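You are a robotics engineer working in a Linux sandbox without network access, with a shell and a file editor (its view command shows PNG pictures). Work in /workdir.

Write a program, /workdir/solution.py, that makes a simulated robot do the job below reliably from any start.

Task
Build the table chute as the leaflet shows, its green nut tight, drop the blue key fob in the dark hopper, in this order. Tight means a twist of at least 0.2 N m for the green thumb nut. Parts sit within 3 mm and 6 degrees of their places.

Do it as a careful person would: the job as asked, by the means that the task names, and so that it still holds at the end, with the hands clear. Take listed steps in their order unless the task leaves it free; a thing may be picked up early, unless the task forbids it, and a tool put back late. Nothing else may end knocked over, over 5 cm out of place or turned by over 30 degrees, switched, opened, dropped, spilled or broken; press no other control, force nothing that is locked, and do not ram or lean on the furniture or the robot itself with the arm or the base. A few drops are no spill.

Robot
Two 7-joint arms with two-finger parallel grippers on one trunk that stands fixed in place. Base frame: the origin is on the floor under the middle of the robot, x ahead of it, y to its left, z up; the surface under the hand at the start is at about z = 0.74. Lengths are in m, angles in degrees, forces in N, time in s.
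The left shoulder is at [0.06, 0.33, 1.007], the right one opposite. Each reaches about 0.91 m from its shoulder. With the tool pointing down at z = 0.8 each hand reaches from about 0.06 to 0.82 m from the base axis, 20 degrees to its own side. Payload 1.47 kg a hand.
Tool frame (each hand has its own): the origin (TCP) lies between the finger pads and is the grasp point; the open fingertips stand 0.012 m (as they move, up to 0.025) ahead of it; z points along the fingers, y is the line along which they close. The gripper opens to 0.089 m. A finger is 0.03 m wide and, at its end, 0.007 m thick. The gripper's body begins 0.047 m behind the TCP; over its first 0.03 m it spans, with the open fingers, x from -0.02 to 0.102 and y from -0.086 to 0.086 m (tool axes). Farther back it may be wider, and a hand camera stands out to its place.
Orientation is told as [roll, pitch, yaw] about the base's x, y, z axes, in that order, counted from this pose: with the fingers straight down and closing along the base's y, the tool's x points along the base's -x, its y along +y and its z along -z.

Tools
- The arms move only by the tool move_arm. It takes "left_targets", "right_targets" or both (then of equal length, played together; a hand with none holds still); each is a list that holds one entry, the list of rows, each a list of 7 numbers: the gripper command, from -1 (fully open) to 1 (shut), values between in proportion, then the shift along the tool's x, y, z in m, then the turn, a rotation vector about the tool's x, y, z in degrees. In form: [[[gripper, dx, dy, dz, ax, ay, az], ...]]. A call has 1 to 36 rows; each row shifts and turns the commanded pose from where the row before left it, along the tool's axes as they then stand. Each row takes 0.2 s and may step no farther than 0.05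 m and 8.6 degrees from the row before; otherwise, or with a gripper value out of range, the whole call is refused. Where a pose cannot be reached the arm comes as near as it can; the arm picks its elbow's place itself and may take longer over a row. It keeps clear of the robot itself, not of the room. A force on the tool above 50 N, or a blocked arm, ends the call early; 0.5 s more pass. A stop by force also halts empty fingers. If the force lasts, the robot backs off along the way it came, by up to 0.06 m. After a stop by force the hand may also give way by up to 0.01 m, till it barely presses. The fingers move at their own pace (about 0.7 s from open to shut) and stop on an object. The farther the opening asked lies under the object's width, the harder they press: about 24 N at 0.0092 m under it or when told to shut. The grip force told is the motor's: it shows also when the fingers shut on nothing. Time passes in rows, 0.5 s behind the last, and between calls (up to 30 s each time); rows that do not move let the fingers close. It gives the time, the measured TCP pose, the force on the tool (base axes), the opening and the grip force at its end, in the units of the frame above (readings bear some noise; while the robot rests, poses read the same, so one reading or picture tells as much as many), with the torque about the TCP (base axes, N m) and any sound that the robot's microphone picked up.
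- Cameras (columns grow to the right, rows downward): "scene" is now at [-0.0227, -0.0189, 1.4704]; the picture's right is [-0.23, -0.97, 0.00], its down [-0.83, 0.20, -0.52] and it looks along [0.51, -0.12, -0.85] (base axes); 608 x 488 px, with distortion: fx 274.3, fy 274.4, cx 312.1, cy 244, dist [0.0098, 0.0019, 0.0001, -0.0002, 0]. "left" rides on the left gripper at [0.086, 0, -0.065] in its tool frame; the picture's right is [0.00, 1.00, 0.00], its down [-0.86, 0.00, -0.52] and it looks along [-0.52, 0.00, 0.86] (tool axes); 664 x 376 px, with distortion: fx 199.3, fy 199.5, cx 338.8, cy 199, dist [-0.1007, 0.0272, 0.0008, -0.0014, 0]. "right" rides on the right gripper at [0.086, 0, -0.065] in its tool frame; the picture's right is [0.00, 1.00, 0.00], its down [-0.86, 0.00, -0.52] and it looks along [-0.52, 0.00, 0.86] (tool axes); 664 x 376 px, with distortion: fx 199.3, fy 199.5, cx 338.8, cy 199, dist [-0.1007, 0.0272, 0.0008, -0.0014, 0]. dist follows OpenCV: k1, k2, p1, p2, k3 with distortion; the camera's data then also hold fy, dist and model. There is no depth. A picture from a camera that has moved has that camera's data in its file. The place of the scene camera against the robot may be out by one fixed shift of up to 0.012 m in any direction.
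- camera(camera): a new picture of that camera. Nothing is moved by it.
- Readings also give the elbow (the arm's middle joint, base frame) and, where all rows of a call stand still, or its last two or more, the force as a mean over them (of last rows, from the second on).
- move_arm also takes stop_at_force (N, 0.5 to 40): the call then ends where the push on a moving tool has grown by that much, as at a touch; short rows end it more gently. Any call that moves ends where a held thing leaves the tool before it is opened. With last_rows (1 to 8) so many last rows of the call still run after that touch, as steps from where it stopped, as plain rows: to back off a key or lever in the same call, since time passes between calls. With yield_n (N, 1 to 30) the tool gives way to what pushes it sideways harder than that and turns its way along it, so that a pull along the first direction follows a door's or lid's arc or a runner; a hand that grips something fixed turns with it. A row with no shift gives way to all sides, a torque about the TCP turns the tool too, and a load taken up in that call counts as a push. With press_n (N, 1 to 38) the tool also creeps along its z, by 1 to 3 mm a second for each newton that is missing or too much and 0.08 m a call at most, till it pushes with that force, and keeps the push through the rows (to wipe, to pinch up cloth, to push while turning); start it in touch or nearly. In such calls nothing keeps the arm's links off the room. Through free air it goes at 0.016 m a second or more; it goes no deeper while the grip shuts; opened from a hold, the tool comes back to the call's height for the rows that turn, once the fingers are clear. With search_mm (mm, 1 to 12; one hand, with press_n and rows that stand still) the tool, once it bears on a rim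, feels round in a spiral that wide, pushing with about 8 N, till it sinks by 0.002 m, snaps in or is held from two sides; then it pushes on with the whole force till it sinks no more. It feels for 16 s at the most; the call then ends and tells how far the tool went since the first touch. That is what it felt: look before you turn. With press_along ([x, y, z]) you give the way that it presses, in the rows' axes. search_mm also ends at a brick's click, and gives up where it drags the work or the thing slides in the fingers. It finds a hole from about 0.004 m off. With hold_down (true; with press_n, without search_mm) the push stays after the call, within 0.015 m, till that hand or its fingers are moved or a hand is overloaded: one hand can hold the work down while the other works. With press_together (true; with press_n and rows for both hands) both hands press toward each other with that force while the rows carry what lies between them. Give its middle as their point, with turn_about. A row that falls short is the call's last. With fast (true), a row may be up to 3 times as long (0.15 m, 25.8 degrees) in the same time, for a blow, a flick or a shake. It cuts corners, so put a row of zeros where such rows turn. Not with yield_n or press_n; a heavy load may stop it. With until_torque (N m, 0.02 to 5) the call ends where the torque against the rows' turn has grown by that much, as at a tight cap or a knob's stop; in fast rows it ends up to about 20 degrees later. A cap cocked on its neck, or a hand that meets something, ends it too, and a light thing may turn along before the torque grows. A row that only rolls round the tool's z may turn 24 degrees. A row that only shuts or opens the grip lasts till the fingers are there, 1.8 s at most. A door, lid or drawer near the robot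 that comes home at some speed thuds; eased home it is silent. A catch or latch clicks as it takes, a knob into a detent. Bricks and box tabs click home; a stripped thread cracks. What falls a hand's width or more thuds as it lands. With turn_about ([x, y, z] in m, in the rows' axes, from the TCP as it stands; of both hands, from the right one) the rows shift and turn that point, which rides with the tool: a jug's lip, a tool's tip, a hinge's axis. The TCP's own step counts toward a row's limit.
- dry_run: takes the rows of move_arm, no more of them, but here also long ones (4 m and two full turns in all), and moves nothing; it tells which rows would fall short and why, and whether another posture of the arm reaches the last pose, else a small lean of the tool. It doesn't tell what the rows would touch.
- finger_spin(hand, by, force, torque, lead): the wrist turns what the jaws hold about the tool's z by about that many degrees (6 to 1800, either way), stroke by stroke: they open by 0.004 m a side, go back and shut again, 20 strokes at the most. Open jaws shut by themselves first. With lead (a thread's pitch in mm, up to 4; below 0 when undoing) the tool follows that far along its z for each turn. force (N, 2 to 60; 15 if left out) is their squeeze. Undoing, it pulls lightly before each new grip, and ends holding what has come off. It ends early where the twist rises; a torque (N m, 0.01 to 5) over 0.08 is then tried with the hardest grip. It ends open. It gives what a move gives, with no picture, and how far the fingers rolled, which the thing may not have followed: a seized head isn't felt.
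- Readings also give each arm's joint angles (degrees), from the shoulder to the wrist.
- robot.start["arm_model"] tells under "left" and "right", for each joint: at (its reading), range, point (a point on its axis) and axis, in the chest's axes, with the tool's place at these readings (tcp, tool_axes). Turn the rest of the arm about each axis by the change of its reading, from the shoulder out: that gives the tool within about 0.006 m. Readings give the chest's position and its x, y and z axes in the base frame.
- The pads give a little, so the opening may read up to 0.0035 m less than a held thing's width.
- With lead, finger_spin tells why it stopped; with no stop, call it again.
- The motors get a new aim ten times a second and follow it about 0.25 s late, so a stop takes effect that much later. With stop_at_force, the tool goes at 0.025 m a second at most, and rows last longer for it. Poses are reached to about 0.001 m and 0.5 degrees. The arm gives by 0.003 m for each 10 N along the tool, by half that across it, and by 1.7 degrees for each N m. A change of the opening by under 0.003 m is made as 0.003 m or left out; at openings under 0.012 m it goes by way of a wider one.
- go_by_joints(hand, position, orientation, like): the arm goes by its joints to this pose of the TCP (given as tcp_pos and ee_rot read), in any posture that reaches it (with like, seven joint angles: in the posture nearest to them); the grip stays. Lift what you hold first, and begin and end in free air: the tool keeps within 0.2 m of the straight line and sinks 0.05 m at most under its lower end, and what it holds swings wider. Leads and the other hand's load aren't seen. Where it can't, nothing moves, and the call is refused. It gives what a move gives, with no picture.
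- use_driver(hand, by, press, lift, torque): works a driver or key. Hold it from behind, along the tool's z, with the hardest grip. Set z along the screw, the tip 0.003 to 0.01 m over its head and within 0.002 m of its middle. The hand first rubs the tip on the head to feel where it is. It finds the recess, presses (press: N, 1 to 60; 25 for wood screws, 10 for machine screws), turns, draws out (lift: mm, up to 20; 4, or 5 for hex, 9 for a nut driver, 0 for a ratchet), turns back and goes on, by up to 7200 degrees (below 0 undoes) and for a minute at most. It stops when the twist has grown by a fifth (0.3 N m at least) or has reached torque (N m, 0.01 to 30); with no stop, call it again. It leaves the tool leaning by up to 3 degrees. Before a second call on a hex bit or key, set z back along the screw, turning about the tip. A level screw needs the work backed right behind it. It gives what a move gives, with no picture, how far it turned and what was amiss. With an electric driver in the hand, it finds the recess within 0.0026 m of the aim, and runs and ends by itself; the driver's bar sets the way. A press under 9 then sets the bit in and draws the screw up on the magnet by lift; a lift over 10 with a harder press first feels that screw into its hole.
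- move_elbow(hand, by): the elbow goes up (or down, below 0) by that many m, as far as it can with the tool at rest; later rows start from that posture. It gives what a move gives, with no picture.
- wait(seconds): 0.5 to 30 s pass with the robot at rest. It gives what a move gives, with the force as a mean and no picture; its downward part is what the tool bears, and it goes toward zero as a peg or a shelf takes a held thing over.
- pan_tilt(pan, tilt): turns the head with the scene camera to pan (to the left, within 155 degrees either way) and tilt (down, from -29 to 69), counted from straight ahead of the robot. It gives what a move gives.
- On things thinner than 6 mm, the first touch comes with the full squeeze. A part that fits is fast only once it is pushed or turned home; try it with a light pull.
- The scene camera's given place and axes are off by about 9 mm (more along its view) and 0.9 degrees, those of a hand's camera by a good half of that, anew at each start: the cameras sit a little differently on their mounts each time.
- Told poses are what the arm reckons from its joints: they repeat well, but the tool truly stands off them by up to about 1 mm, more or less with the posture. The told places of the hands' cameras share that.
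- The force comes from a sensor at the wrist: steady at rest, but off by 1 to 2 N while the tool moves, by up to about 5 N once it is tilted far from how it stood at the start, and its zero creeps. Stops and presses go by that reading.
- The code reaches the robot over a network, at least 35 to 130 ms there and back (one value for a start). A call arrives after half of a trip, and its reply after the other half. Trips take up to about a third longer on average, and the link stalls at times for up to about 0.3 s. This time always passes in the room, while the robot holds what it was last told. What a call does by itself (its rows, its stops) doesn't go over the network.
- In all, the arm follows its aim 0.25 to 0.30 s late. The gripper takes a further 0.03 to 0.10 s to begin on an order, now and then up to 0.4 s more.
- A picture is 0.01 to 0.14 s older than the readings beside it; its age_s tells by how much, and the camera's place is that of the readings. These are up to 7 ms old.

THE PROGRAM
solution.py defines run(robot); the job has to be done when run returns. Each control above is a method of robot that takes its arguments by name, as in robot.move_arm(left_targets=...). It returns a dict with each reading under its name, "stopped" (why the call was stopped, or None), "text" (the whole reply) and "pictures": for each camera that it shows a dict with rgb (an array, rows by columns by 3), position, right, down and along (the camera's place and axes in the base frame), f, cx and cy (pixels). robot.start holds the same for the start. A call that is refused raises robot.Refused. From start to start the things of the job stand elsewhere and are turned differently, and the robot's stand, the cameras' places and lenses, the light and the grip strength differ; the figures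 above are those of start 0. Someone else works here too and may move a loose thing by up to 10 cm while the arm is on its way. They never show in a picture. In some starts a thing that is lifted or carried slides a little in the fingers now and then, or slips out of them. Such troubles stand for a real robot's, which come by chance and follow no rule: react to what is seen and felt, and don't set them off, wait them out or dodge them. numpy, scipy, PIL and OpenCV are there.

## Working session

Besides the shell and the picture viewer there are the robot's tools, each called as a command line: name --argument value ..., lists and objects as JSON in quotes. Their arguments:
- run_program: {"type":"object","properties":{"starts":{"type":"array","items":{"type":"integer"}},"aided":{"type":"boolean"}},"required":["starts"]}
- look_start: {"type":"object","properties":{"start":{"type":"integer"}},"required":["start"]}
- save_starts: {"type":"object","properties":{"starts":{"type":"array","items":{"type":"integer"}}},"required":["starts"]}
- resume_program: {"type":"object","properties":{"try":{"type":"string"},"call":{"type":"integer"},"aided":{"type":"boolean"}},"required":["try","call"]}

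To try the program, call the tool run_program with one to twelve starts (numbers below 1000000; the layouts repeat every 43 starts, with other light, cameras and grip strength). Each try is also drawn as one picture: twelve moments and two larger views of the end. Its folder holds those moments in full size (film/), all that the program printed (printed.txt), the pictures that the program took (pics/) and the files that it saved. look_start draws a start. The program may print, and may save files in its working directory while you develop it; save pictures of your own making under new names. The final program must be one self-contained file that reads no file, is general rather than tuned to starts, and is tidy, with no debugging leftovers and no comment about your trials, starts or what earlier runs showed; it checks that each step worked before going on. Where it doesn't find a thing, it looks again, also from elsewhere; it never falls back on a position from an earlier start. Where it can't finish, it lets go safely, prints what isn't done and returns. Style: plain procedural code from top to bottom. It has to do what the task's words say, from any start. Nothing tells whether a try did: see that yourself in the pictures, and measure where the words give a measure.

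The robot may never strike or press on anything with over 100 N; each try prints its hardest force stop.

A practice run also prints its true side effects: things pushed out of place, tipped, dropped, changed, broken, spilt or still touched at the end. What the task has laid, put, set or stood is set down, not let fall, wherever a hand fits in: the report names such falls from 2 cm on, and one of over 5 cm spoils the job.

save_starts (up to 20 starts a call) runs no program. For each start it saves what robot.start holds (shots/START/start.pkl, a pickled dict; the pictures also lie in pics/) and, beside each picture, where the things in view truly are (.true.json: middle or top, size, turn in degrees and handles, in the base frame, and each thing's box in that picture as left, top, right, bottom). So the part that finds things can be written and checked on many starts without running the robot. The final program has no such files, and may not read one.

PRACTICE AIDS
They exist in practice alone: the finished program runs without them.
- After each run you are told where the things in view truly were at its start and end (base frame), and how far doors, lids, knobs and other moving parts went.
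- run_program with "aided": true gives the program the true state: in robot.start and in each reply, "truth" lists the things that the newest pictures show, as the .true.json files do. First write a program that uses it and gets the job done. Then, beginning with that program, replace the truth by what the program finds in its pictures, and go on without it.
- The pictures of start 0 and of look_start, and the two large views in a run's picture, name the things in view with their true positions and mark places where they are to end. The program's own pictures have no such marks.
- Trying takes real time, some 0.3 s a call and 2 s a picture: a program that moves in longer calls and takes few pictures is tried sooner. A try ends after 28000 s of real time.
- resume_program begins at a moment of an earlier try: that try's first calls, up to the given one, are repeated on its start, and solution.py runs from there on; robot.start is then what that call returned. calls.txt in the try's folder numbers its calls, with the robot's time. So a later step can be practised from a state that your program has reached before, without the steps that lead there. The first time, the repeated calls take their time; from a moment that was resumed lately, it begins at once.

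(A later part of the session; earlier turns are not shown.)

```bash
cd /workdir; cat src/d_models.py src/e_vision.py
```

```text
# ---------------------------------------------------------------- the kit and the hand (sizes in mm)

SOCKET_Y = {"short pillar": 95.0, "medium pillar": 162.0, "tall pillar": 229.0}
PILLAR_HEIGHT = {"short pillar": 66.0, "medium pillar": 102.0, "tall pillar": 145.0}
PILLAR_UNDER = {"low section": "short pillar", "medium section": "medium pillar", "high section": "tall pillar"}
PLATE_TOP, BOARD_TOP = 8.0, 6.0
MAST_X, MAST_Y, MAST_TOP, TENON_TOP, STUD_TOP = 81.7, 227.8, 222.0, 234.3, 244.4
SIGN_SLOT, GUARD_SLOT = (-47.8, 162.0), (0.0, -88.1)
HOPPER_HOLE, HOPPER_ARM, HOPPER_RIM = 81.7, 14.0, 44.0
NUT_HEIGHT = 13.0
RACKED = {"print board": {"fob": -74.8, "sign": 67.8}, "pillar board": {"tall pillar": -60.0, "medium pillar": 0.0}}


def pocket(x, y, inner, outer, z0, z1):
    return walls(x, y, [(z, *inner, *outer) for z in (z0, z1)])


def bar(x, y, z0, z1):
    """A 20 mm profile and the lips of its four grooves."""
    lips = [[(x + 9.9 * a - side * b, y + 9.9 * b + side * a, z) for z in (z0, z1)] + [(a, b, 0)]
            for a, b in ((1, 0), (0, 1), (-1, 0), (0, -1)) for side in (2.3, -2.3)]
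    return [box(x - 9.9, x + 9.9, y - 9.9, y + 9.9, z0, z1)], lips


def plate_model():
    pieces, lips = bar(MAST_X, MAST_Y, PLATE_TOP, MAST_TOP)
    pieces += [upright(cut_corners(-79.8, 79.8, -98, 263.7, 3), 0, PLATE_TOP), box(79.8, 103.6, 200.7, 255.5, 0, PLATE_TOP),
               upright(cut_corners(MAST_X - 6.8, MAST_X + 6.8, MAST_Y - 6.8, MAST_Y + 6.8, 0.1), MAST_TOP, TENON_TOP),
               upright(circle(2.8, 8, MAST_X, MAST_Y), TENON_TOP, STUD_TOP)]
    for y in SOCKET_Y.values():
        pieces += pocket(0, y, (10.6, 10.6), (13.4, 13.4), PLATE_TOP, 25)
    pieces += pocket(*SIGN_SLOT, (3, 30.7), (5.6, 33.3), PLATE_TOP, 17.5)
    pieces += pocket(*GUARD_SLOT, (20.6, 3.8), (23.2, 7), PLATE_TOP, 25)
    return solid(pieces, 4.0, lips)


def section_model(back, wall_top, floor):
    """A slide section; x runs downhill."""
    profile = [(back, 0), (32.4, 0)] + wall_top
    pieces = [sideways(profile, 25, 27.8), sideways(profile, -27.8, -25),
              sideways([(-32.4, 0), (32.4, 0), (32.4, 8), (-32.4, floor)], -25, 25)]
    if back < -32.4:
        pieces.append(box(back, -32.4, -25, 25, 0, wall_top[-1][1]))
    return solid(pieces, 2.5)


def hopper_model():
    near, far = HOPPER_HOLE - 7.5, HOPPER_HOLE + 7.5
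    throat = (14.3, 24, 24, 27.7, 27.7)
    pieces = walls(0, 0, [(0, *throat[1:]), throat]) + walls(0, 0, [throat, (HOPPER_RIM, 37.8, 37.8, 41.4, 41.4)])
    pieces += [box(-16, 16, 27.7, near, 0, HOPPER_ARM), box(-16, 16, far, 97.6, 0, HOPPER_ARM),
               box(-16, -7.5, near, far, 0, HOPPER_ARM), box(7.5, 16, near, far, 0, HOPPER_ARM)]
    return solid(pieces, 2.5)


def guard_model():
    """The guard stands on its tab, and its head leans toward +y."""
    levels = [(0, 20.1, 0), (35.3, 20.1, 0), (54.2, 29, 0), (84.4, 29, 13.7), (90.4, 23, 16.4)]
    rings = [[(side * half, y + skin, z) for side in (1, -1) for skin in (-2.8, 2.8)] for z, half, y in levels]
    return solid([np.array(sum(rings[a:b], []), float) for a, b in ((0, 2), (1, 3), (2, 5))])


def dish_body():
    inner, outer = circle(68, 16), circle(76, 16)
    return solid([upright(outer, 0, 3)] + [upright([inner[k - 1], inner[k], outer[k - 1], outer[k]], 3, 49.5)
                                           for k in range(16)], 6.0)


def kit_models():
    lip = upright(circle(67.7, 48), 49, 49)
    stations = (32.4, 16.2, 0, -16.2, -32.4)
    bow = [(10.4 + 22 * np.cos(a), 60.8 + 22 * np.sin(a)) for a in np.linspace(0, np.pi / 2, 6)]
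    pillar_board = [upright(cut_corners(-90, 90, -29.7, 29.7, 3), 0, BOARD_TOP)]
    for x in (-60, 0, 60):
        pillar_board += pocket(x, 0, (11.6, 11.6), (14.2, 14.2), BOARD_TOP, 22.2)
    print_board = [upright(cut_corners(-109.7, 109.7, -36, 36, 3), 0, BOARD_TOP)]
    print_board += pocket(-74.8, 0, (23.7, 4.1), (26.3, 6.6), BOARD_TOP, 11.5)
    print_board += pocket(-5, 0, (21.3, 6), (24.2, 8.7), BOARD_TOP, 21.7)
    print_board += pocket(67.8, 0, (31.1, 4), (33.6, 6.2), BOARD_TOP, 14)
    models = {
        "plate": plate_model(), "hopper": hopper_model(), "guard": guard_model(),
        "low section": section_model(-32.4, list(zip(stations, (36.4, 47.9, 57.1, 64, 68.2))), 40.3),
        "medium section": section_model(-32.4, list(zip(stations, (36.6, 49.9, 61, 69.6, 75.2))), 47.3),
        "high section": section_model(-35.6, bow + [(-35.6, 82.8)], 50.5),
        "nut": solid([upright(circle(13.6, 24), 0, NUT_HEIGHT)], 1.2),
        "sign": solid([box(-30, 30, -2.4, 2.4, 0, 33.5)]),
        "fob": solid([sideways(cut_corners(-22.3, 22.3, 0, 18.6, 2.5), -2.8, 2.8)], 1.2),
        "pillar board": solid(pillar_board, 3.0), "print board": solid(print_board, 3.0),
        "dish": solid([upright(circle(71.5, 48), 48.4, 49)], 4.8, [(lip[k], lip[k + 1], UP) for k in range(48)]),
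        "leaflet": solid([sideways([(-96, 0), (96, 0), (49, 276)], -210, 210)], 6.0)}
    for name, height in PILLAR_HEIGHT.items():
        pieces, lips = bar(0, 0, 0, height)
        models[name] = solid(pieces, 2.5, lips)
    for board, pieces in (("pillar board", pillar_board), ("print board", print_board)):
        models["full " + board] = solid(pieces + [models[name]["corners"] / MM + (x, 0, BOARD_TOP)
                                                  for name, x in RACKED[board].items()], 3.0)
    return models


def knuckle(width, lead=0):
    """Where a finger's main joint, or a point so many degrees on along its arc, stands at an opening (y, z in mm)."""
    angle = np.arcsin((width / 2 - 9) / 55) + np.radians(lead)
    return 35 + 55 * np.sin(angle), 55 * np.cos(angle) - 90.9


def fingertip(width):
    """How far the fingertips stand ahead of the TCP (mm)."""
    return knuckle(width)[1] + 61


def slab(outline, half):
    return np.array([(x, y, z) for x in (-half, half) for y, z in outline], float)


def hand_model(width, fingers_only=False):
    """The gripper with its camera and wrist at an opening (mm), in the tool frame."""
    key = (round(width), fingers_only)
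    if key not in HAND_MODELS:
        (y, z), (outer_y, outer_z), pad = knuckle(key[0]), knuckle(key[0], 28), key[0] / 2
        finger = [box(-15.5, 15.5, pad, pad + 7, z + 18, z + 61), box(-8, 8, pad + 3, pad + 13.5, z + 14, z + 52),
                  slab([(pad + 3, z + 21), (pad + 13.5, z + 21), (y + 7, z + 2), (outer_y + 2, outer_z + 1), (42, -97)], 9),
                  slab([(y - 10, z + 19), (y - 22, z + 17), (14, -72), (27, -80), (y + 2, z)], 15.5)]
        body = np.vstack([upright(cut_corners(-20, 28, -49, 49, 8), -47, -55),
                          upright(cut_corners(-28, 31, -53, 53, 12), -75, -90),
                          upright(cut_corners(-39, 39, -48, 48, 22), -135, -150)])
        rest = [body, box(-55, -25, -16, 16, -118, -80), box(-10, 10, -55, 55, -177, -135), upright(circle(44, 8), -150, -290),
                sideways([(30, -123), (36, -131), (100, -85), (94, -77)], -7, 7),
                sideways([(96, -61), (76, -73), (90, -98), (109, -86)], -16, 16)]
        HAND_MODELS[key] = solid(finger + [piece * (1, -1, 1) for piece in finger] + ([] if fingers_only else rest), 7.0)
    return HAND_MODELS[key]


def open_pads():
    """The outlines of the open fingers' pads that a hand's own camera sees against the room."""
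    outline = [(-15.6, -30), (15.6, -30), (15.6, 9.1), (13.6, 11.1), (-13.6, 11.1), (-15.6, 9.1)]
    model = solid([sideways(outline, 45.1, 51.7), sideways(outline, -51.7, -45.1)], 0.8)
    x, _, z = model["points"].T / MM
    keep = z > np.where(x < 0, -17, 3)
    return {**model, **{key: model[key][keep] for key in ("points", "along", "left", "right")}, "sharp": z[keep] > np.inf}


def resting_on(name, down):
    """The pose in which a thing touches level ground with this direction of its own pointing down."""
    pose = pose_of(axes=Rotation.align_vectors([-UP], [down])[0].as_matrix())
    return raised(pose, -carry(pose, MODELS[name]["corners"])[:, 2].min())


def stances_of(name):
    """The ways in which a thing can rest on level ground, its usual one first."""
    foot, sides = (0, 0, -1), [(1, 0, 0), (-1, 0, 0), (0, 1, 0), (0, -1, 0)]
    downs = {"guard": [(0, 0.984, -0.178), (0, -1, 0)], "sign": [foot, (0, 1, 0)], "fob": [foot, (0, 1, 0)],
             "hopper": [foot, (0, 0, 1), (0.95, 0, -0.3), (-0.95, 0, -0.3)],
             **{part: [foot, (1, 0, 0)] for part in (*PILLAR_HEIGHT, "nut")},
             **{section: [foot] + sides for section in PILLAR_UNDER}}.get(name, [])
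    head_over_an_edge = shift(z=2.8 * MM) @ turn("x", -90)
    return ([resting_on(name, down) for down in downs] or [np.eye(4)]) + [head_over_an_edge] * (name == "guard")


def leanings_of(name):
    """Tilts that come near to each way in which a thing can lean; a thing's symmetry spares some."""
    if name in PILLAR_HEIGHT or name == "nut":
        return [resting_on(name, (np.cos(angle), 0, -np.sin(angle))) for angle in np.radians(range(8, 81, 9))]
    heights, angles = np.linspace(-0.99, 0.99, 90), np.arange(90) * np.pi * (3 - 5 ** 0.5)
    downs = np.c_[np.sqrt(1 - heights ** 2)[:, None] * np.c_[np.cos(angles), np.sin(angles)], heights]
    return [resting_on(name, down) for down in downs if name not in ("sign", "fob") or down[1] > 0 > down[2]]


HAND_MODELS = {}
MODELS, OPEN_PADS = kit_models(), open_pads()
BODIES = {**MODELS, "dish": dish_body()}
STANCES = {name: stances_of(name) for name in MODELS}
PLACES = {}         # the pose of each thing that has been found, in the base frame
BUILT = []          # the parts that are home
MOUNTS = {}         # for each hand camera: its true pose in the frame that the robot tells for it


# ---------------------------------------------------------------- pictures

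def make_view(hand, picture, tool, width):
    """A picture of a hand camera, with the hand's pose and opening (mm) when it was taken."""
    u, _, vt = np.linalg.svd(np.stack([picture["right"], picture["down"], picture["along"]], axis=1))
    image = cv2.GaussianBlur(np.asarray(picture["rgb"], np.float32), (0, 0), 0.7)
    view = {"hand": hand, "image": image, "told": pose_of(picture["position"], u @ vt), "tool": tool, "width": width,
            "lens": (picture["f"], picture.get("fy", picture["f"]), picture["cx"], picture["cy"]),
            "dist": np.array(picture.get("dist", np.zeros(5)), float), "maps": {}}
    view["clear"] = clear_of_hand(view)
    return view


def eye_of(view):
    return view["told"] @ MOUNTS[view["hand"]]


def project(view, points):
    """Pixels for points in the camera's frame; those behind it land far outside the picture."""
    fx, fy, cx, cy = view["lens"]
    k1, k2, p1, p2, _ = view["dist"]
    depth = np.maximum(points[..., 2], 1e-3)
    x, y = points[..., 0] / depth, points[..., 1] / depth
    r2 = np.minimum(x * x + y * y, 6.0)
    scale = 1 + k1 * r2 + k2 * r2 * r2
    return np.stack([fx * (x * scale + 2 * p1 * x * y + p2 * (r2 + 2 * x * x)) + cx,
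                     fy * (y * scale + p1 * (r2 + 2 * y * y) + 2 * p2 * x * y) + cy], axis=-1)


def pixels_of(view, points):
    return project(view, carry(inverse(eye_of(view)), points))


def look_up(table, pixels):
    """The values of a per-pixel table at these pixels; its border stands for all that lies outside."""
    column = np.clip(pixels[..., 0] + 0.5, 0, table.shape[1] - 1).astype(int)
    row = np.clip(pixels[..., 1] + 0.5, 0, table.shape[0] - 1).astype(int)
    return table[row, column]


def clear_of_hand(view):
    """1 where the picture shows neither its own rim nor its own hand, with room for an uncertain mount."""
    clear = np.zeros(view["image"].shape[:2], np.uint8)
    clear[5:-5, 5:-5] = 1
    hand = hand_model(view["width"])
    points = carry(inverse(eye_of(view)) @ view["tool"], hand["corners"])
    for piece in np.split(points, hand["cuts"])[:8]:
        outline = cv2.convexHull(project(view, piece[piece[:, 2] > 0.01]).astype(np.int32))
        cv2.fillConvexPoly(clear, outline, 0)
        cv2.polylines(clear, [outline], True, 0, 10)
    clear[int(view["lens"][3] + 0.62 * view["lens"][1]):] = 0
    return clear


def edge_field(view, blur):
    """The picture's edges as a field of (cos, sin) of twice their direction, strong ones counting about 1."""
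    if blur not in view["maps"]:
        dx, dy = (cv2.Sobel(view["image"], -1, *order, scale=1 / 8) for order in ((1, 0), (0, 1)))
        field = np.dstack([np.mean(dx * dx - dy * dy, axis=2), np.mean(2 * dx * dy, axis=2)])
        power = np.linalg.norm(field, axis=2, keepdims=True)
        field /= np.sqrt(power) * (np.sqrt(power) + 8) + 8
        view["maps"][blur] = cv2.GaussianBlur(field * view["clear"][..., None], (0, 0), blur)
    return view["maps"][blur]


def colour_map(view, colour):
    """How much each pixel has the named colour (0 to 1), judged against the table's own colour."""
    if "table" not in view["maps"]:
        around = carry(PLACES["plate"], np.mgrid[-0.18:0.2:0.01, -0.4:0.65:0.01, 0:1].reshape(3, -1).T)
        pixels = pixels_of(view, around)
        samples = look_up(view["image"], pixels)[look_up(view["clear"], pixels) > 0]
        samples = samples if len(samples) > 50 else view["image"].reshape(-1, 3)
        light = samples.sum(axis=1)
        table = np.median(samples[light >= np.median(light)], axis=0)
        red, green, blue = np.moveaxis(np.log((view["image"] + 8) / (table + 8)), 2, 0)
        bright, tint = (red + green + blue) / 3, blue - red
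        marks = {"dark": np.minimum((-0.85 - bright) / 0.25, np.minimum(tint - 0.04, 0.55 - tint) / 0.08),
                 "grey": np.minimum((bright + 1.1) / 0.2, np.minimum(tint - 0.14, 0.6 - tint) / 0.08),
                 "orange": (red - green - 0.3) / 0.15,
                 "green": np.minimum(green - red - 0.35, green - blue + 0.1) / 0.15,
                 "blue": np.minimum(tint - 0.7, blue - green - 0.3) / 0.15,
                 "table": np.minimum((0.13 - np.abs(tint) - np.abs(green - red)) / 0.05, (bright + 1.0) / 0.2)}
        view["maps"].update({name: np.clip(mark + 0.5, 0, 1) for name, mark in marks.items()})
    return view["maps"][colour]


# ---------------------------------------------------------------- fitting models to edges

def visible_edges(view, model, pose, blockers=(), in_hand=False):
    """Edge samples in view: their indices, pixels, normals in the picture, and which are outlines."""
    eye = eye_of(view)
    to_camera = inverse(eye) @ pose
    index, outline = edges_seen(model, inverse(to_camera)[:3, 3])
    points = carry(to_camera, model["points"][index])
    pixels = project(view, points)
    if in_hand:
        height, width = view["clear"].shape
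        keep = (np.abs(pixels - (width / 2, height / 2)) < (width / 2 - 5, height / 2 - 5)).all(axis=1)
    else:
        keep = look_up(view["clear"], pixels) > 0
    keep &= points[:, 2] > 0.02
    for other, other_pose in blockers:
        to_other = inverse(other_pose)
        lens, targets = carry(to_other, eye[:3, 3]), carry(to_other @ eye, points)
        sight, offset = unit(targets - lens), other["middle"] - lens
        test = keep & (offset @ offset - (sight @ offset) ** 2 < other["radius"] ** 2)
        if test.any():
            keep[test] = ~hidden_by(other, lens, targets[test])
    index, points, pixels = index[keep], points[keep], pixels[keep]
    along = unit(project(view, points + 1e-4 * model["along"][index] @ to_camera[:3, :3].T) - pixels)
    return index, pixels, along[:, ::-1] * (-1, 1), outline[keep]


def find_edges(view, pixels, normals, outline, reach):
    """For each sample, how far along its normal the picture's edge lies, and a weight (0: none there).

    A sample looks no farther than half way to the model's next edge, and inner edges that lie too
    close to another to be told apart are left out; these get the weight -1.
    """
    along = normals[:, ::-1] * (1, -1)
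    across = normals @ pixels.T - np.sum(normals * pixels, axis=1, keepdims=True)
    beside = along @ pixels.T - np.sum(along * pixels, axis=1, keepdims=True)
    parallel = (np.abs(beside) < 2) & (np.abs(normals @ normals.T) > 0.9)
    before = np.where(parallel & (across < -0.35), across, -99).max(axis=1)
    behind = np.where(parallel & (across > 0.35), across, 99).min(axis=1)
    steps = np.arange(-reach - 1.5, reach + 1.6, 0.5)
    profile = 0
    for side in (-1, 0, 1):
        spots = ((pixels + side * along)[:, None] + steps[:, None] * normals[:, None]).astype(np.float32)
        profile = profile + cv2.remap(view["image"], spots[..., 0], spots[..., 1], cv2.INTER_CUBIC,
                                      borderMode=cv2.BORDER_REPLICATE) / 3
    slope = np.sqrt(np.mean((profile[:, 2:] - profile[:, :-2]) ** 2, axis=2))
    steps, here = steps[2:-2], slope[:, 1:-1]
    peak = (here >= slope[:, :-2]) & (here > slope[:, 2:]) & (here > 2.0)
    peak &= steps > np.where(outline & (before > -2.5), -99, before / 2)[:, None]
    peak &= steps < np.where(outline & (behind < 2.5), 99, behind / 2)[:, None]
    merit = np.where(peak, np.sqrt(here) * np.exp(-0.5 * (steps / (0.6 * reach)) ** 2), 0)
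    rows, best = np.arange(len(pixels)), merit.argmax(axis=1)
    a, b, c = slope[rows, best], slope[rows, best + 1], slope[rows, best + 2]
    offsets = steps[best] + 0.25 * (a - c) / np.minimum(a - 2 * b + c, -1e-6)
    weights = np.where(merit.max(axis=1) > 0, b / (b + 8), 0)
    return np.where(weights > 0, offsets, 0), np.where(outline | (np.minimum(-before, behind) > 2.2), weights, -1)


def edge_equations(view, model, pose, reach, blockers=(), in_hand=False):
    """Offsets (pixels), weights, and how the offsets answer to a step of the thing and of the camera."""
    index, pixels, normals, outline = visible_edges(view, model, pose, blockers, in_hand)
    if len(index) < 4:
        return np.zeros(0), np.zeros(0), np.zeros((0, 6)), np.zeros((0, 6))
    offsets, weights = find_edges(view, pixels, normals, outline, reach)
    eye = eye_of(view)
    points = carry(inverse(eye) @ pose, model["points"][index])
    pull = np.stack([np.sum((project(view, points + 1e-5 * axis) - pixels) * normals, axis=1) / 1e-5
                     for axis in np.eye(3)], axis=1)
    base_pull, lever = pull @ eye[:3, :3].T, (model["points"][index] - model["middle"]) @ pose[:3, :3].T
    keep = weights >= 0
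    return (offsets[keep], weights[keep], np.c_[base_pull, np.cross(lever, base_pull)][keep],
            -np.c_[pull, np.cross(points, pull)][keep])


def nudged(model, pose, step):
    """The pose after a step in base axes, turning about the thing's middle."""
    middle = carry(pose, model["middle"])
    return shift(*middle) @ from_step(step) @ shift(*-middle) @ pose


def robust_step(offsets, weights, slopes, stiffness, drift, reach):
    """The least-squares step that discounts stray edges; stiffness pulls the drift so far back to zero."""
    step = np.zeros(slopes.shape[1])
    for scale in (1.0, 0.5, 0.35, 0.35):
        trust = weights / (1 + ((offsets - slopes @ step) / (scale * reach)) ** 2) ** 2
        step = np.linalg.solve(slopes.T @ (slopes * trust[:, None]) + stiffness,
                               slopes.T @ (trust * offsets) - stiffness @ drift)
    return step


def stiffness_of(millimetres, degrees, axes=np.eye(3), lever=np.zeros(3)):
    """The prior of a fit, from the play along and about three axes at a point that far from the thing's middle."""
    frame = np.kron(np.eye(2), axes.T)
    frame[:3, 3:] = axes.T @ np.cross(np.eye(3), lever).T
    return frame.T @ np.diag(1 / np.r_[np.array(millimetres) * MM, np.radians(degrees)] ** 2) @ frame


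STANDING = stiffness_of((20, 20, 0.01), (0.005, 0.005, 20))
ROUND = stiffness_of((20, 20, 0.01), (0.005, 0.005, 0.005))
LOOSE = stiffness_of((20, 20, 8), (8, 8, 20))


def blockers_for(*names):
    return [(MODELS[name], pose) for name, pose in PLACES.items() if name not in names and name != "dish"]


def fit(model, pose, views, stiffness, blockers=(), reaches=(4, 3, 2, 2), in_hand=False):
    """The pose nearby that lays the model's edges on those in the views."""
    drift = np.zeros(6)
    for reach in reaches:
        parts = [edge_equations(view, model, pose, reach, blockers, in_hand) for view in views]
        offsets, weights, slopes = (np.concatenate([part[k] for part in parts]) for k in range(3))
        step = robust_step(offsets, weights, slopes, stiffness, drift, reach)
        pose, drift = nudged(model, pose, step), drift + step
    return pose


def support(model, pose, views, blockers=(), in_hand=False):
    """How well the views bear the pose out (0 to 1); few edge samples count for little."""
    parts = [edge_equations(view, model, pose, 2, blockers, in_hand) for view in views]
    offsets, weights = (np.concatenate([part[k] for part in parts]) for k in range(2))
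    agreed = np.minimum(weights / 0.5, 1) * np.exp(-0.5 * (offsets / 0.8) ** 2)
    return agreed.sum() / max(len(agreed), 80)


def sweep(model, poses, views, span, stride, blockers=(), blur=1.5, samples=110):
    """Slides each pose over a square of the table; gives (score, pose) of each one's best place, best first."""
    shifts = np.mgrid[-span:span + 1e-6:stride, -span:span + 1e-6:stride, 0:1].reshape(3, -1).T
    found = []
    for pose in poses:
        total, count = np.zeros(len(shifts)), 20
        for view in views:
            index, _, normals, _ = visible_edges(view, model, pose, blockers)
            some = slice(None, None, len(index) // samples + 1)
            index, normals = index[some], normals[some]
            to_camera = inverse(eye_of(view))
            points = carry(to_camera @ pose, model["points"][index]) + (shifts @ to_camera[:3, :3].T)[:, None]
            field = look_up(edge_field(view, blur), project(view, points.astype(np.float32)))
            total += field[..., 0] @ (normals[:, 0] ** 2 - normals[:, 1] ** 2) + field[..., 1] @ (2 * normals.prod(axis=1))
            count += len(index)
        best = np.argmax(total)
        found.append((total[best] / count, shift(*shifts[best]) @ pose))
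    return sorted(found, key=lambda entry: -entry[0])
```

```bash
cd /workdir; cat src/f_motion.py src/g_find.py
```

```text
# ---------------------------------------------------------------- moving a hand

OPEN = 89.0
SIDE = {"left": 1, "right": -1}
GIVE = 0.65 * MM                # how far a press drives the aim past the tool, for each newton
ARMS, GRIPS, READING = {}, {}, {}
AIMS = {}                       # the commanded pose of each tool; rows count from there
BUSY = {"hand": "right"}        # the hand that works; the other one is parked
HELD = {}                       # the name of what the busy hand holds, and its hold on it


def note(reply):
    READING.update(reply)
    return reply


def tool_of(hand):
    spin = Rotation.from_euler("xyz", READING[hand + "_ee_rot"], degrees=True)
    return pose_of(READING[hand + "_tcp_pos"], spin.as_matrix() @ FINGERS_DOWN)


def joints_of(hand):
    return np.array(READING[hand + "_joint angles"], float)


def width_of(hand):
    return READING[hand + "_grip_width"] / MM


def force_of(hand):
    return np.array(READING[hand + "_force"], float)


def between(start, end, share):
    """The pose at this share of the straight way from start to end."""
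    return start @ from_step(share * to_step(inverse(start) @ end))


def row(hand, step=np.zeros(6)):
    return [float(1 - 2 * GRIPS[hand] / OPEN), *map(float, step[:3]), *map(float, np.degrees(step[3:]))]


def send(robot, hand, rows, **guards):
    return note(robot.move_arm(**{hand + "_targets": [rows]}, **guards))


def glide(robot, hand, *targets, pace=0.045, **guards):
    """Moves the tool on straight lines through the targets; tells whether it got there unstopped."""
    poses = [AIMS[hand]]
    for target in targets:
        start = poses[-1]
        distance, angle = apart(start, target)
        count = int(max(distance / pace, angle / 8)) + 1
        poses += [between(start, target, (k + 1) / count) for k in range(count)]
    rows = [row(hand, to_step(inverse(a) @ b)) for a, b in zip(poses, poses[1:])] + [row(hand)] * bool(targets)
    free = all(not send(robot, hand, rows[first:first + 36], **guards)["stopped"] for first in range(0, len(rows), 36))
    distance, angle = apart(poses[-1], tool_of(hand))
    there = free and distance < 0.006 and angle < 4
    AIMS[hand] = poses[-1] if there else tool_of(hand)
    return there


def swing(robot, hand, target, joints, splits=3):
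    """Moves the arm by its joints, in shorter legs if the robot refuses the whole; tells whether it got there."""
    angles = Rotation.from_matrix(target[:3, :3] @ FINGERS_DOWN).as_euler("xyz", degrees=True)
    try:
        reply = note(robot.go_by_joints(hand=hand, position=target[:3, 3].tolist(), orientation=angles.tolist(),
                                        like=joints.tolist()))
    except robot.Refused:
        halfway = (joints_of(hand) + joints) / 2
        legs = ((arm_poses(ARMS[hand], halfway)[0][0], halfway), (target, joints))
        return splits > 0 and all(swing(robot, hand, *leg, splits - 1) for leg in legs)
    AIMS[hand] = tool_of(hand) if reply["stopped"] else target
    return not reply["stopped"]


def press_down(robot, hand, newtons, **guards):
    send(robot, hand, [row(hand)] * 5, press_n=newtons, press_along=(-tool_of(hand)[2, :3]).tolist(), **guards)
    AIMS[hand] = raised(tool_of(hand), -GIVE * np.clip(force_of(hand)[2], 0, newtons))


def set_grip(robot, hand, width):
    GRIPS[hand] = float(np.clip(width, 0, OPEN))
    send(robot, hand, [row(hand)])


def look(robot, hand):
    return make_view(hand, robot.camera(camera=hand)["pictures"][hand], tool_of(hand), width_of(hand))


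def fingers_down(x, y, z, yaw):
    return shift(x, y, z) @ turn("z", yaw) @ pose_of(axes=FINGERS_DOWN)


# ---------------------------------------------------------------- finding the things

TABLE_Z = 0.74
TABLE = (-0.26, 0.38, -0.50, 0.72)      # where things may lie, counted from the plate
SEEN, SURE, CERTAIN = 0.42, 0.55, 0.75  # the support from which on a thing counts as seen, and surely so from afar or close by
FLOORS = {"plate": PLATE_TOP, "pillar board": BOARD_TOP, "print board": BOARD_TOP, "dish": 3.0}
LEAN_DOUBT = {"guard": 0.02, "dish": 0.02, "sign": 0.15, "fob": 0.15}     # the support that a free tilt has to gain
COLOURS = {"full pillar board": "grey", "full print board": "grey", "guard": "orange", "nut": "green", "sign": "green",
           "fob": "blue", "hopper": "dark", "low section": "dark", "medium section": "dark", "high section": "dark"}


def calibrate(views, names, reaches, with_pads=True):
    """Fits the cameras' mounts and the places of some standing things to all the views together.

    The hands' own open fingers, which stand close to the lenses, tell a shifted camera from a turned one.
    """
    size = 12 + 6 * len(names)
    stiffness, drift = np.zeros((size, size)), np.zeros(size)
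    for k in range(0, size, 6):
        stiffness[k:k + 6, k:k + 6] = stiffness_of((6, 6, 6), (0.5, 0.5, 0.5)) if k < 12 else STANDING
    drift[:12] = np.concatenate([to_step(MOUNTS[hand]) for hand in HANDS])
    for reach in reaches:
        parts = []
        for view in views:
            found = [edge_equations(view, MODELS[name], PLACES[name], reach, blockers_for(name)) for name in names]
            if with_pads and view["width"] > OPEN - 0.6:
                found.append(edge_equations(view, OPEN_PADS, view["tool"], reach + 1, in_hand=True))
            for k, (offsets, weights, thing, camera) in enumerate(found):
                slopes, first = np.zeros((len(offsets), size + 6)), 6 * HANDS.index(view["hand"])
                slopes[:, first:first + 6], slopes[:, 12 + 6 * k:18 + 6 * k] = camera, thing
                parts.append((offsets, weights, slopes[:, :size]))
        step = robust_step(*(np.concatenate(column) for column in zip(*parts)), stiffness, drift, reach)
        drift += step
        for k, hand in enumerate(HANDS):
            MOUNTS[hand] = MOUNTS[hand] @ from_step(step[6 * k:6 * k + 6])
        for k, name in enumerate(names):
            PLACES[name] = nudged(MODELS[name], PLACES[name], step[12 + 6 * k:18 + 6 * k])


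def find_plate(views):
    tiles = [shift(x, y, TABLE_Z) @ turn("z", yaw) for x in np.arange(0.3, 0.8, 0.12)
             for y in np.arange(-0.6, 0.3, 0.12) for yaw in (-5, 0, 5)]
    model = MODELS["plate"]
    best = sweep(model, tiles, views, 0.06, 0.008, blur=2.0)[0][1]
    best = sweep(model, [best @ turn("z", yaw) for yaw in range(-4, 5, 2)], views, 0.012, 0.003, blur=2.0)[0][1]
    PLACES["plate"] = fit(model, best, views, STANDING, reaches=(6, 4, 3))


def unexplained(view, colour):
    """The view with all that the known things explain masked out, for a search by colour or (None) by edges."""
    clear = view["clear"].copy()
    for name, pose in PLACES.items():
        model = MODELS[name]
        if not colour:
            for x, y in visible_edges(view, model, pose)[1]:
                cv2.circle(clear, (int(x + 0.5), int(y + 0.5)), 2, 0, -1)
        for piece in np.split(model["corners"], model["cuts"]):
            if name != "dish" and (name not in FLOORS or colour == "grey" or piece[:, 2].min() > 0):
                piece = carry(inverse(eye_of(view)) @ pose, piece)
                rim = (piece + np.linspace(0, 1, 7)[:, None, None, None] * (piece[:, None] - piece)).reshape(-1, 3)
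                if np.sum(rim[:, 2] > 0.03) > 2:
                    cv2.fillConvexPoly(clear, cv2.convexHull(project(view, rim[rim[:, 2] > 0.03]).astype(np.int32)), 0)
    return clear


def table_grid(stride, near):
    """Points that cover the table, and which of them lie close enough to where a thing was."""
    grid = np.mgrid[TABLE[0]:TABLE[1]:stride, TABLE[2]:TABLE[3]:stride, 0:1]
    floor = carry(PLACES["plate"], grid.reshape(3, -1).T)
    wanted = np.full(len(floor), True) if near is None else np.linalg.norm(floor[:, :2] - near[:2], axis=1) < 0.15 + stride
    return floor, grid.shape[1:3], wanted


def coloured_spots(views, colour, size, height, near):
    """The likeliest places for a blob of this colour and size, as (x, y)."""
    floor, shape, wanted = table_grid(0.004, near)
    total, weight = 0, 0.3
    for view in views:
        clear = unexplained(view, colour)
        nearness = np.minimum(1, (0.5 / np.linalg.norm(floor - eye_of(view)[:3, 3], axis=1)) ** 3)
        for share in (0.3, 0.7):
            pixels = pixels_of(view, floor + share * height * UP)
            counts = nearness * look_up(clear, pixels)
            total, weight = total + counts * look_up(colour_map(view, colour), pixels), weight + counts
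    votes = (total / weight).reshape(shape)
    votes = np.subtract(*(cv2.GaussianBlur(votes, (0, 0), share * size / 0.004) for share in (0.3, 0.7)))
    votes[[0, -1]], votes[:, [0, -1]] = 1, 1
    peaks = np.flatnonzero(((votes >= cv2.dilate(votes, np.ones((7, 7)))) & (votes > 0.02) & (votes < 1)).ravel() & wanted)
    peaks = peaks[np.argsort(-votes.ravel()[peaks])][:6]
    return floor[[peak for peak in peaks if votes.flat[peak] > 0.3 * votes.flat[peaks[0]]], :2]


def nearest_views(views, point, count=5):
    """The views that show a point from closest."""
    round_it = point + box(-1, 1, -1, 1, -1, 1) * 0.015
    showing = [view for view in views if look_up(view["clear"], pixels_of(view, round_it)).sum() > 1]
    return sorted(showing, key=lambda view: np.linalg.norm(eye_of(view)[:3, 3] - point))[:count]


def ground_under(spot):
    """The point under a spot on which a thing would rest: on the table, the plate, a board or in the dish."""
    heights = [TABLE_Z]
    for name, top in FLOORS.items():
        if name in PLACES:
            x, y, _ = carry(inverse(PLACES[name]), np.r_[spot[:2], TABLE_Z])
            if depth_in(BODIES[name], np.array([[x, y, MM]]))[0] < 0:
                heights.append(PLACES[name][2, 3] + top * MM)
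    return np.r_[spot[:2], max(heights)]


def set_at(name, pose, ground):
    """A pose on level ground, moved to bring the thing's middle over this point of the ground."""
    return shift(*(ground[:2] - middle_of(name, pose)[:2]), ground[2]) @ pose


def middle_of(name, pose=None):
    return carry(PLACES[name] if pose is None else pose, MODELS[name]["middle"])


def overlaps(model, pose, others, depth):
    return any(depth_in(other, carry(inverse(other_pose) @ pose, model["points"])).min() < -depth
               for other, other_pose in others)


def clearances(name, pose):
    """How high each edge sample of a thing lies over the table or over the low things under it."""
    points, heights = carry(pose, MODELS[name]["points"]), TABLE_Z + np.arange(1, 25) * MM
    columns = (points[:, None] * (1, 1, 0) + heights[:, None] * UP).reshape(-1, 3)
    inside = np.zeros(len(columns), bool)
    for other, place in PLACES.items():
        body, local = BODIES[other], carry(inverse(place), columns)
        close = (np.abs(local - body["middle"]) < body["half"]).all(axis=1) & (other != name)
        inside[close] |= depth_in(body, local[close]) < -0.9 * MM
    gaps = points[:, 2] - np.where(inside.reshape(len(points), -1), heights + MM, TABLE_Z).max(axis=1)
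    return np.maximum(gaps, np.percentile(gaps, 1.5))


def rested(name, pose):
    """The pose nearby in which a thing lies lowest on what is under it."""
    x, y, _ = (carry(pose, MODELS[name]["points"]) - middle_of(name, pose)).T
    step = linprog((1, 0, 0), -np.c_[np.ones(len(x)), y, -x], clearances(name, pose),
                   bounds=[(None, None), (-0.5, 0.5), (-0.5, 0.5)]).x
    return nudged(MODELS[name], pose, np.r_[0, 0, step, 0])


def doubt_about(name, pose, views):
    """What speaks against a pose besides its edges: that it is sunk in something, or lacks the thing's bright colour."""
    doubt = min(2 * np.mean(clearances(name, pose) < -2.5 * MM), 0.2)
    if COLOURS.get(name) in ("green", "blue", "orange"):
        outlines = [(view, visible_edges(view, MODELS[name], pose)[1]) for view in views]
        shares = [look_up(colour_map(view, COLOURS[name]), 0.7 * pixels + 0.3 * pixels.mean(axis=0)).mean()
                  for view, pixels in outlines if len(pixels)]
        doubt += max(0.5 - max(shares, default=0), 0)
    return doubt


def settle(name, pose, views, reaches=(5, 3, 2, 2), may_lean=False):
    """Fits a thing at its present height and tilt, and propped up or freely if it may lean; gives (support, pose)."""
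    model, blockers = MODELS[name], blockers_for(name)
    views = nearest_views(views, middle_of(name, pose))
    if not views:
        return 0.0, pose
    pose = fit(model, pose, views, ROUND if is_round(name, pose) else STANDING, blockers, reaches)
    options = [(0, pose)]
    if may_lean and clearances(name, pose).min() < -2 * MM:
        for _ in range(2):
            pose = fit(model, rested(name, pose), views, STANDING, blockers, reaches)
        options.append((0, pose))
    if may_lean or name in ("guard", "dish"):
        options.append((LEAN_DOUBT.get(name, 0.07), fit(model, pose, views, LOOSE, blockers, reaches[:2] + reaches)))
    return max(((support(model, pose, views, blockers) - doubt - (may_lean and doubt_about(name, pose, views)), pose)
                for doubt, pose in options), key=lambda entry: entry[0])


def is_round(name, pose):
    return name in ("nut", "dish") and pose[2, 2] > 0.99


def is_free(name, pose):
    return name == "dish" or not overlaps(MODELS[name], pose, blockers_for(name, "leaflet"), 0.005)


def likely_spots(name, views, stance, near):
    """The points of the ground where the thing may be in this stance, by its colour or by its edges, likeliest first."""
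    model = MODELS[name]
    size = np.ptp(carry(stance, model["corners"]), axis=0)
    if name in COLOURS:
        return [ground_under(spot) for spot in coloured_spots(views, COLOURS[name], size[:2].mean(), size[2], near)]
    turned = [turn("z", yaw) @ stance for yaw in range(0, 1 if name == "dish" else 90 if size[2] > size[0] else 180, 15)]
    floor, _, wanted = table_grid(0.08, near)
    bare = [dict(view, maps={1.2: edge_field(view, 1.2) * unexplained(view, None)[..., None]}) for view in views]
    tiles = [sweep(model, [set_at(name, pose, ground) for pose in turned], nearest_views(bare, ground),
                   0.04, 0.004, blur=1.2, samples=60)[0] for ground in map(ground_under, floor[wanted] + (0.04, 0.04, 0))]
    return [ground_under(middle_of(name, pose)) for _, pose in sorted(tiles, key=lambda entry: -entry[0])[:10]]


def sightings(name, views, stance, near):
    """Places where the thing may be in this stance, as (support, pose)."""
    model, coloured = MODELS[name], name in COLOURS
    size = np.ptp(carry(stance, model["corners"]), axis=0)
    yaws = range(0, 360, 6 if size.max() > 0.17 else 10) if coloured else range(0, 90 if size[2] > size[0] else 180, 10)
    turned = [turn("z", yaw) @ stance for yaw in ([0] if is_round(name, stance) else yaws)]
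    span, found = max(0.35 * size[:2].max(), 0.009) if coloured else 0.008, []
    for ground in likely_spots(name, views, stance, near):
        rough = sweep(model, [set_at(name, pose, ground) for pose in turned], nearest_views(views, ground),
                      span, max(span / 9, 0.002), blockers_for(name), 1.5 if coloured else 1.0)
        found += [(*settle(name, pose, views, may_lean=near is not None), pose) for _, pose in rough[:2]]
    found = [entry for entry in found if is_free(name, entry[1])]
    if found and coloured and name != "nut":
        pose = max(found, key=lambda entry: entry[0])[2]
        middle = pose[:3, 3] if name == "hopper" else middle_of(name, pose)
        found += [settle(name, shift(*middle) @ turn("z", yaw) @ shift(*-middle) @ pose, views, may_lean=near is not None)
                  for yaw in (90, 180, 270)]
    return [entry[:2] for entry in found]


def leaning_sightings(name, views, near):
    """Places where the thing may lean on something, as (support, pose)."""
    model, found = MODELS[name], []
    turned = [turn("z", yaw) @ stance for stance in leanings_of(name) for yaw in range(0, 360, 15)]
    for ground in likely_spots(name, views, STANCES[name][1], near)[:2]:
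        close, span = nearest_views(views, ground, 4), max(0.35 * model["radius"], 0.012)
        rough = sweep(model, [set_at(name, pose, ground) for pose in turned], close, span, span / 5, blur=2.0, samples=60)
        for _, pose in rough[:30]:
            pose = fit(model, pose, close, LOOSE, blockers_for(name), (7, 5, 4, 3, 2, 2))
            found.append((support(model, pose, close, blockers_for(name)) - 0.07 - doubt_about(name, pose, close), pose))
    return [entry for entry in found if is_free(name, entry[1])]


def right_way_up(pose, views):
    """The sign's pose, turned over if its white lettering lies in its lower half."""
    middle, balance = MODELS["sign"]["middle"], 0
    face = np.mgrid[-20:21:4, 0:1, -11:12].reshape(3, -1).T * MM
    for view in nearest_views(views, carry(pose, middle)):
        side = np.sign(carry(inverse(pose), eye_of(view)[:3, 3])[1]) * MODELS["sign"]["half"][1]
        balance += look_up(view["image"], pixels_of(view, carry(pose, middle + face + (0, side, 0))))[:, 0] @ face[:, 2]
    return pose if balance > 0 else pose @ shift(*middle) @ turn("y", 180) @ shift(*-middle)


def find(name, views, near=None, guesses=()):
    """Looks for a thing at the guessed poses, then in one stance after the other; notes its place if it is there.

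    Near is given with close views of that place, and there the thing may also lean.
    """
    PLACES.pop(name, None)
    rivals = [other for other in PILLAR_UNDER if name in PILLAR_UNDER and other != name and other not in PLACES]
    guessed = [settle(name, pose, views, may_lean=near is not None) for pose in guesses]
    best, place = max([(SEEN, None)] + guessed, key=lambda entry: entry[0])
    for k, stance in enumerate(STANCES[name] + [None] * (near is not None)):
        if best > (SURE if near is None else CERTAIN) and (name != "guard" or k == 0):
            break
        found = leaning_sightings(name, views, near) if stance is None else sightings(name, views, stance, near)
        for backing, pose in sorted(found, key=lambda entry: -entry[0]):
            if backing > best and all(settle(other, pose, views)[0] < backing for other in rivals):
                best, place = backing, pose
    if place is None:
        return False
    if name in PILLAR_HEIGHT and abs(place[2, 2]) < 0.9:
        along = [settle(name, place @ shift(z=z * MM), views, may_lean=near is not None) for z in range(-24, 25, 6)]
        place = max([(best, place)] + along, key=lambda entry: entry[0])[1]
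    PLACES[name] = right_way_up(place, views) if name == "sign" and place[2, 2] < 0.9 else place
    return True


def follow(name, views, least=SEEN):
    """Fits a known thing anew; tells whether it is still about there."""
    backing, pose = settle(name, PLACES[name], views)
    if backing > least:
        PLACES[name] = pose
    return backing > least


def find_board(board, views):
    """Finds a board by its outline with its racks full."""
    known = {name: PLACES.pop(name) for name in (board, *RACKED[board]) if name in PLACES}
    found = find("full " + board, views)
    PLACES.update(known)
    if found:
        PLACES[board] = PLACES.pop("full " + board)
    return found


def find_leaflet(views):
    tiles = [PLACES["plate"] @ shift(0.3, y) @ turn("z", yaw) for y in (-0.16, 0, 0.16) for yaw in range(-21, 22, 3)]
    best = sweep(MODELS["leaflet"], tiles, views, 0.08, 0.008, blur=2.0)[0][1]
    PLACES["leaflet"] = fit(MODELS["leaflet"], best, views, STANDING, reaches=(6, 4, 3, 2))


def find_the_rest(views):
    """Notes the places of the things that are still missing, and refines all places and the cameras' mounts."""
    for board, racked in RACKED.items():
        if board not in PLACES and find_board(board, views):
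            for name, x in racked.items():
                backing, pose = settle(name, PLACES[board] @ shift(x * MM, 0, BOARD_TOP * MM), views, (2,))
                if backing > 0.35:
                    PLACES[name] = pose
    for name in ("guard", "nut", "hopper", "high section", "medium section", "low section", "dish", "sign", "fob",
                 "tall pillar", "medium pillar", "short pillar"):
        if name not in PLACES:
            find(name, views)
    calibrate(views, [name for name in PLACES if name not in ("dish", "guard", "leaflet")], (3, 2, 2))
    for name in {"dish", "guard"} & set(PLACES):
        follow(name, views)
```

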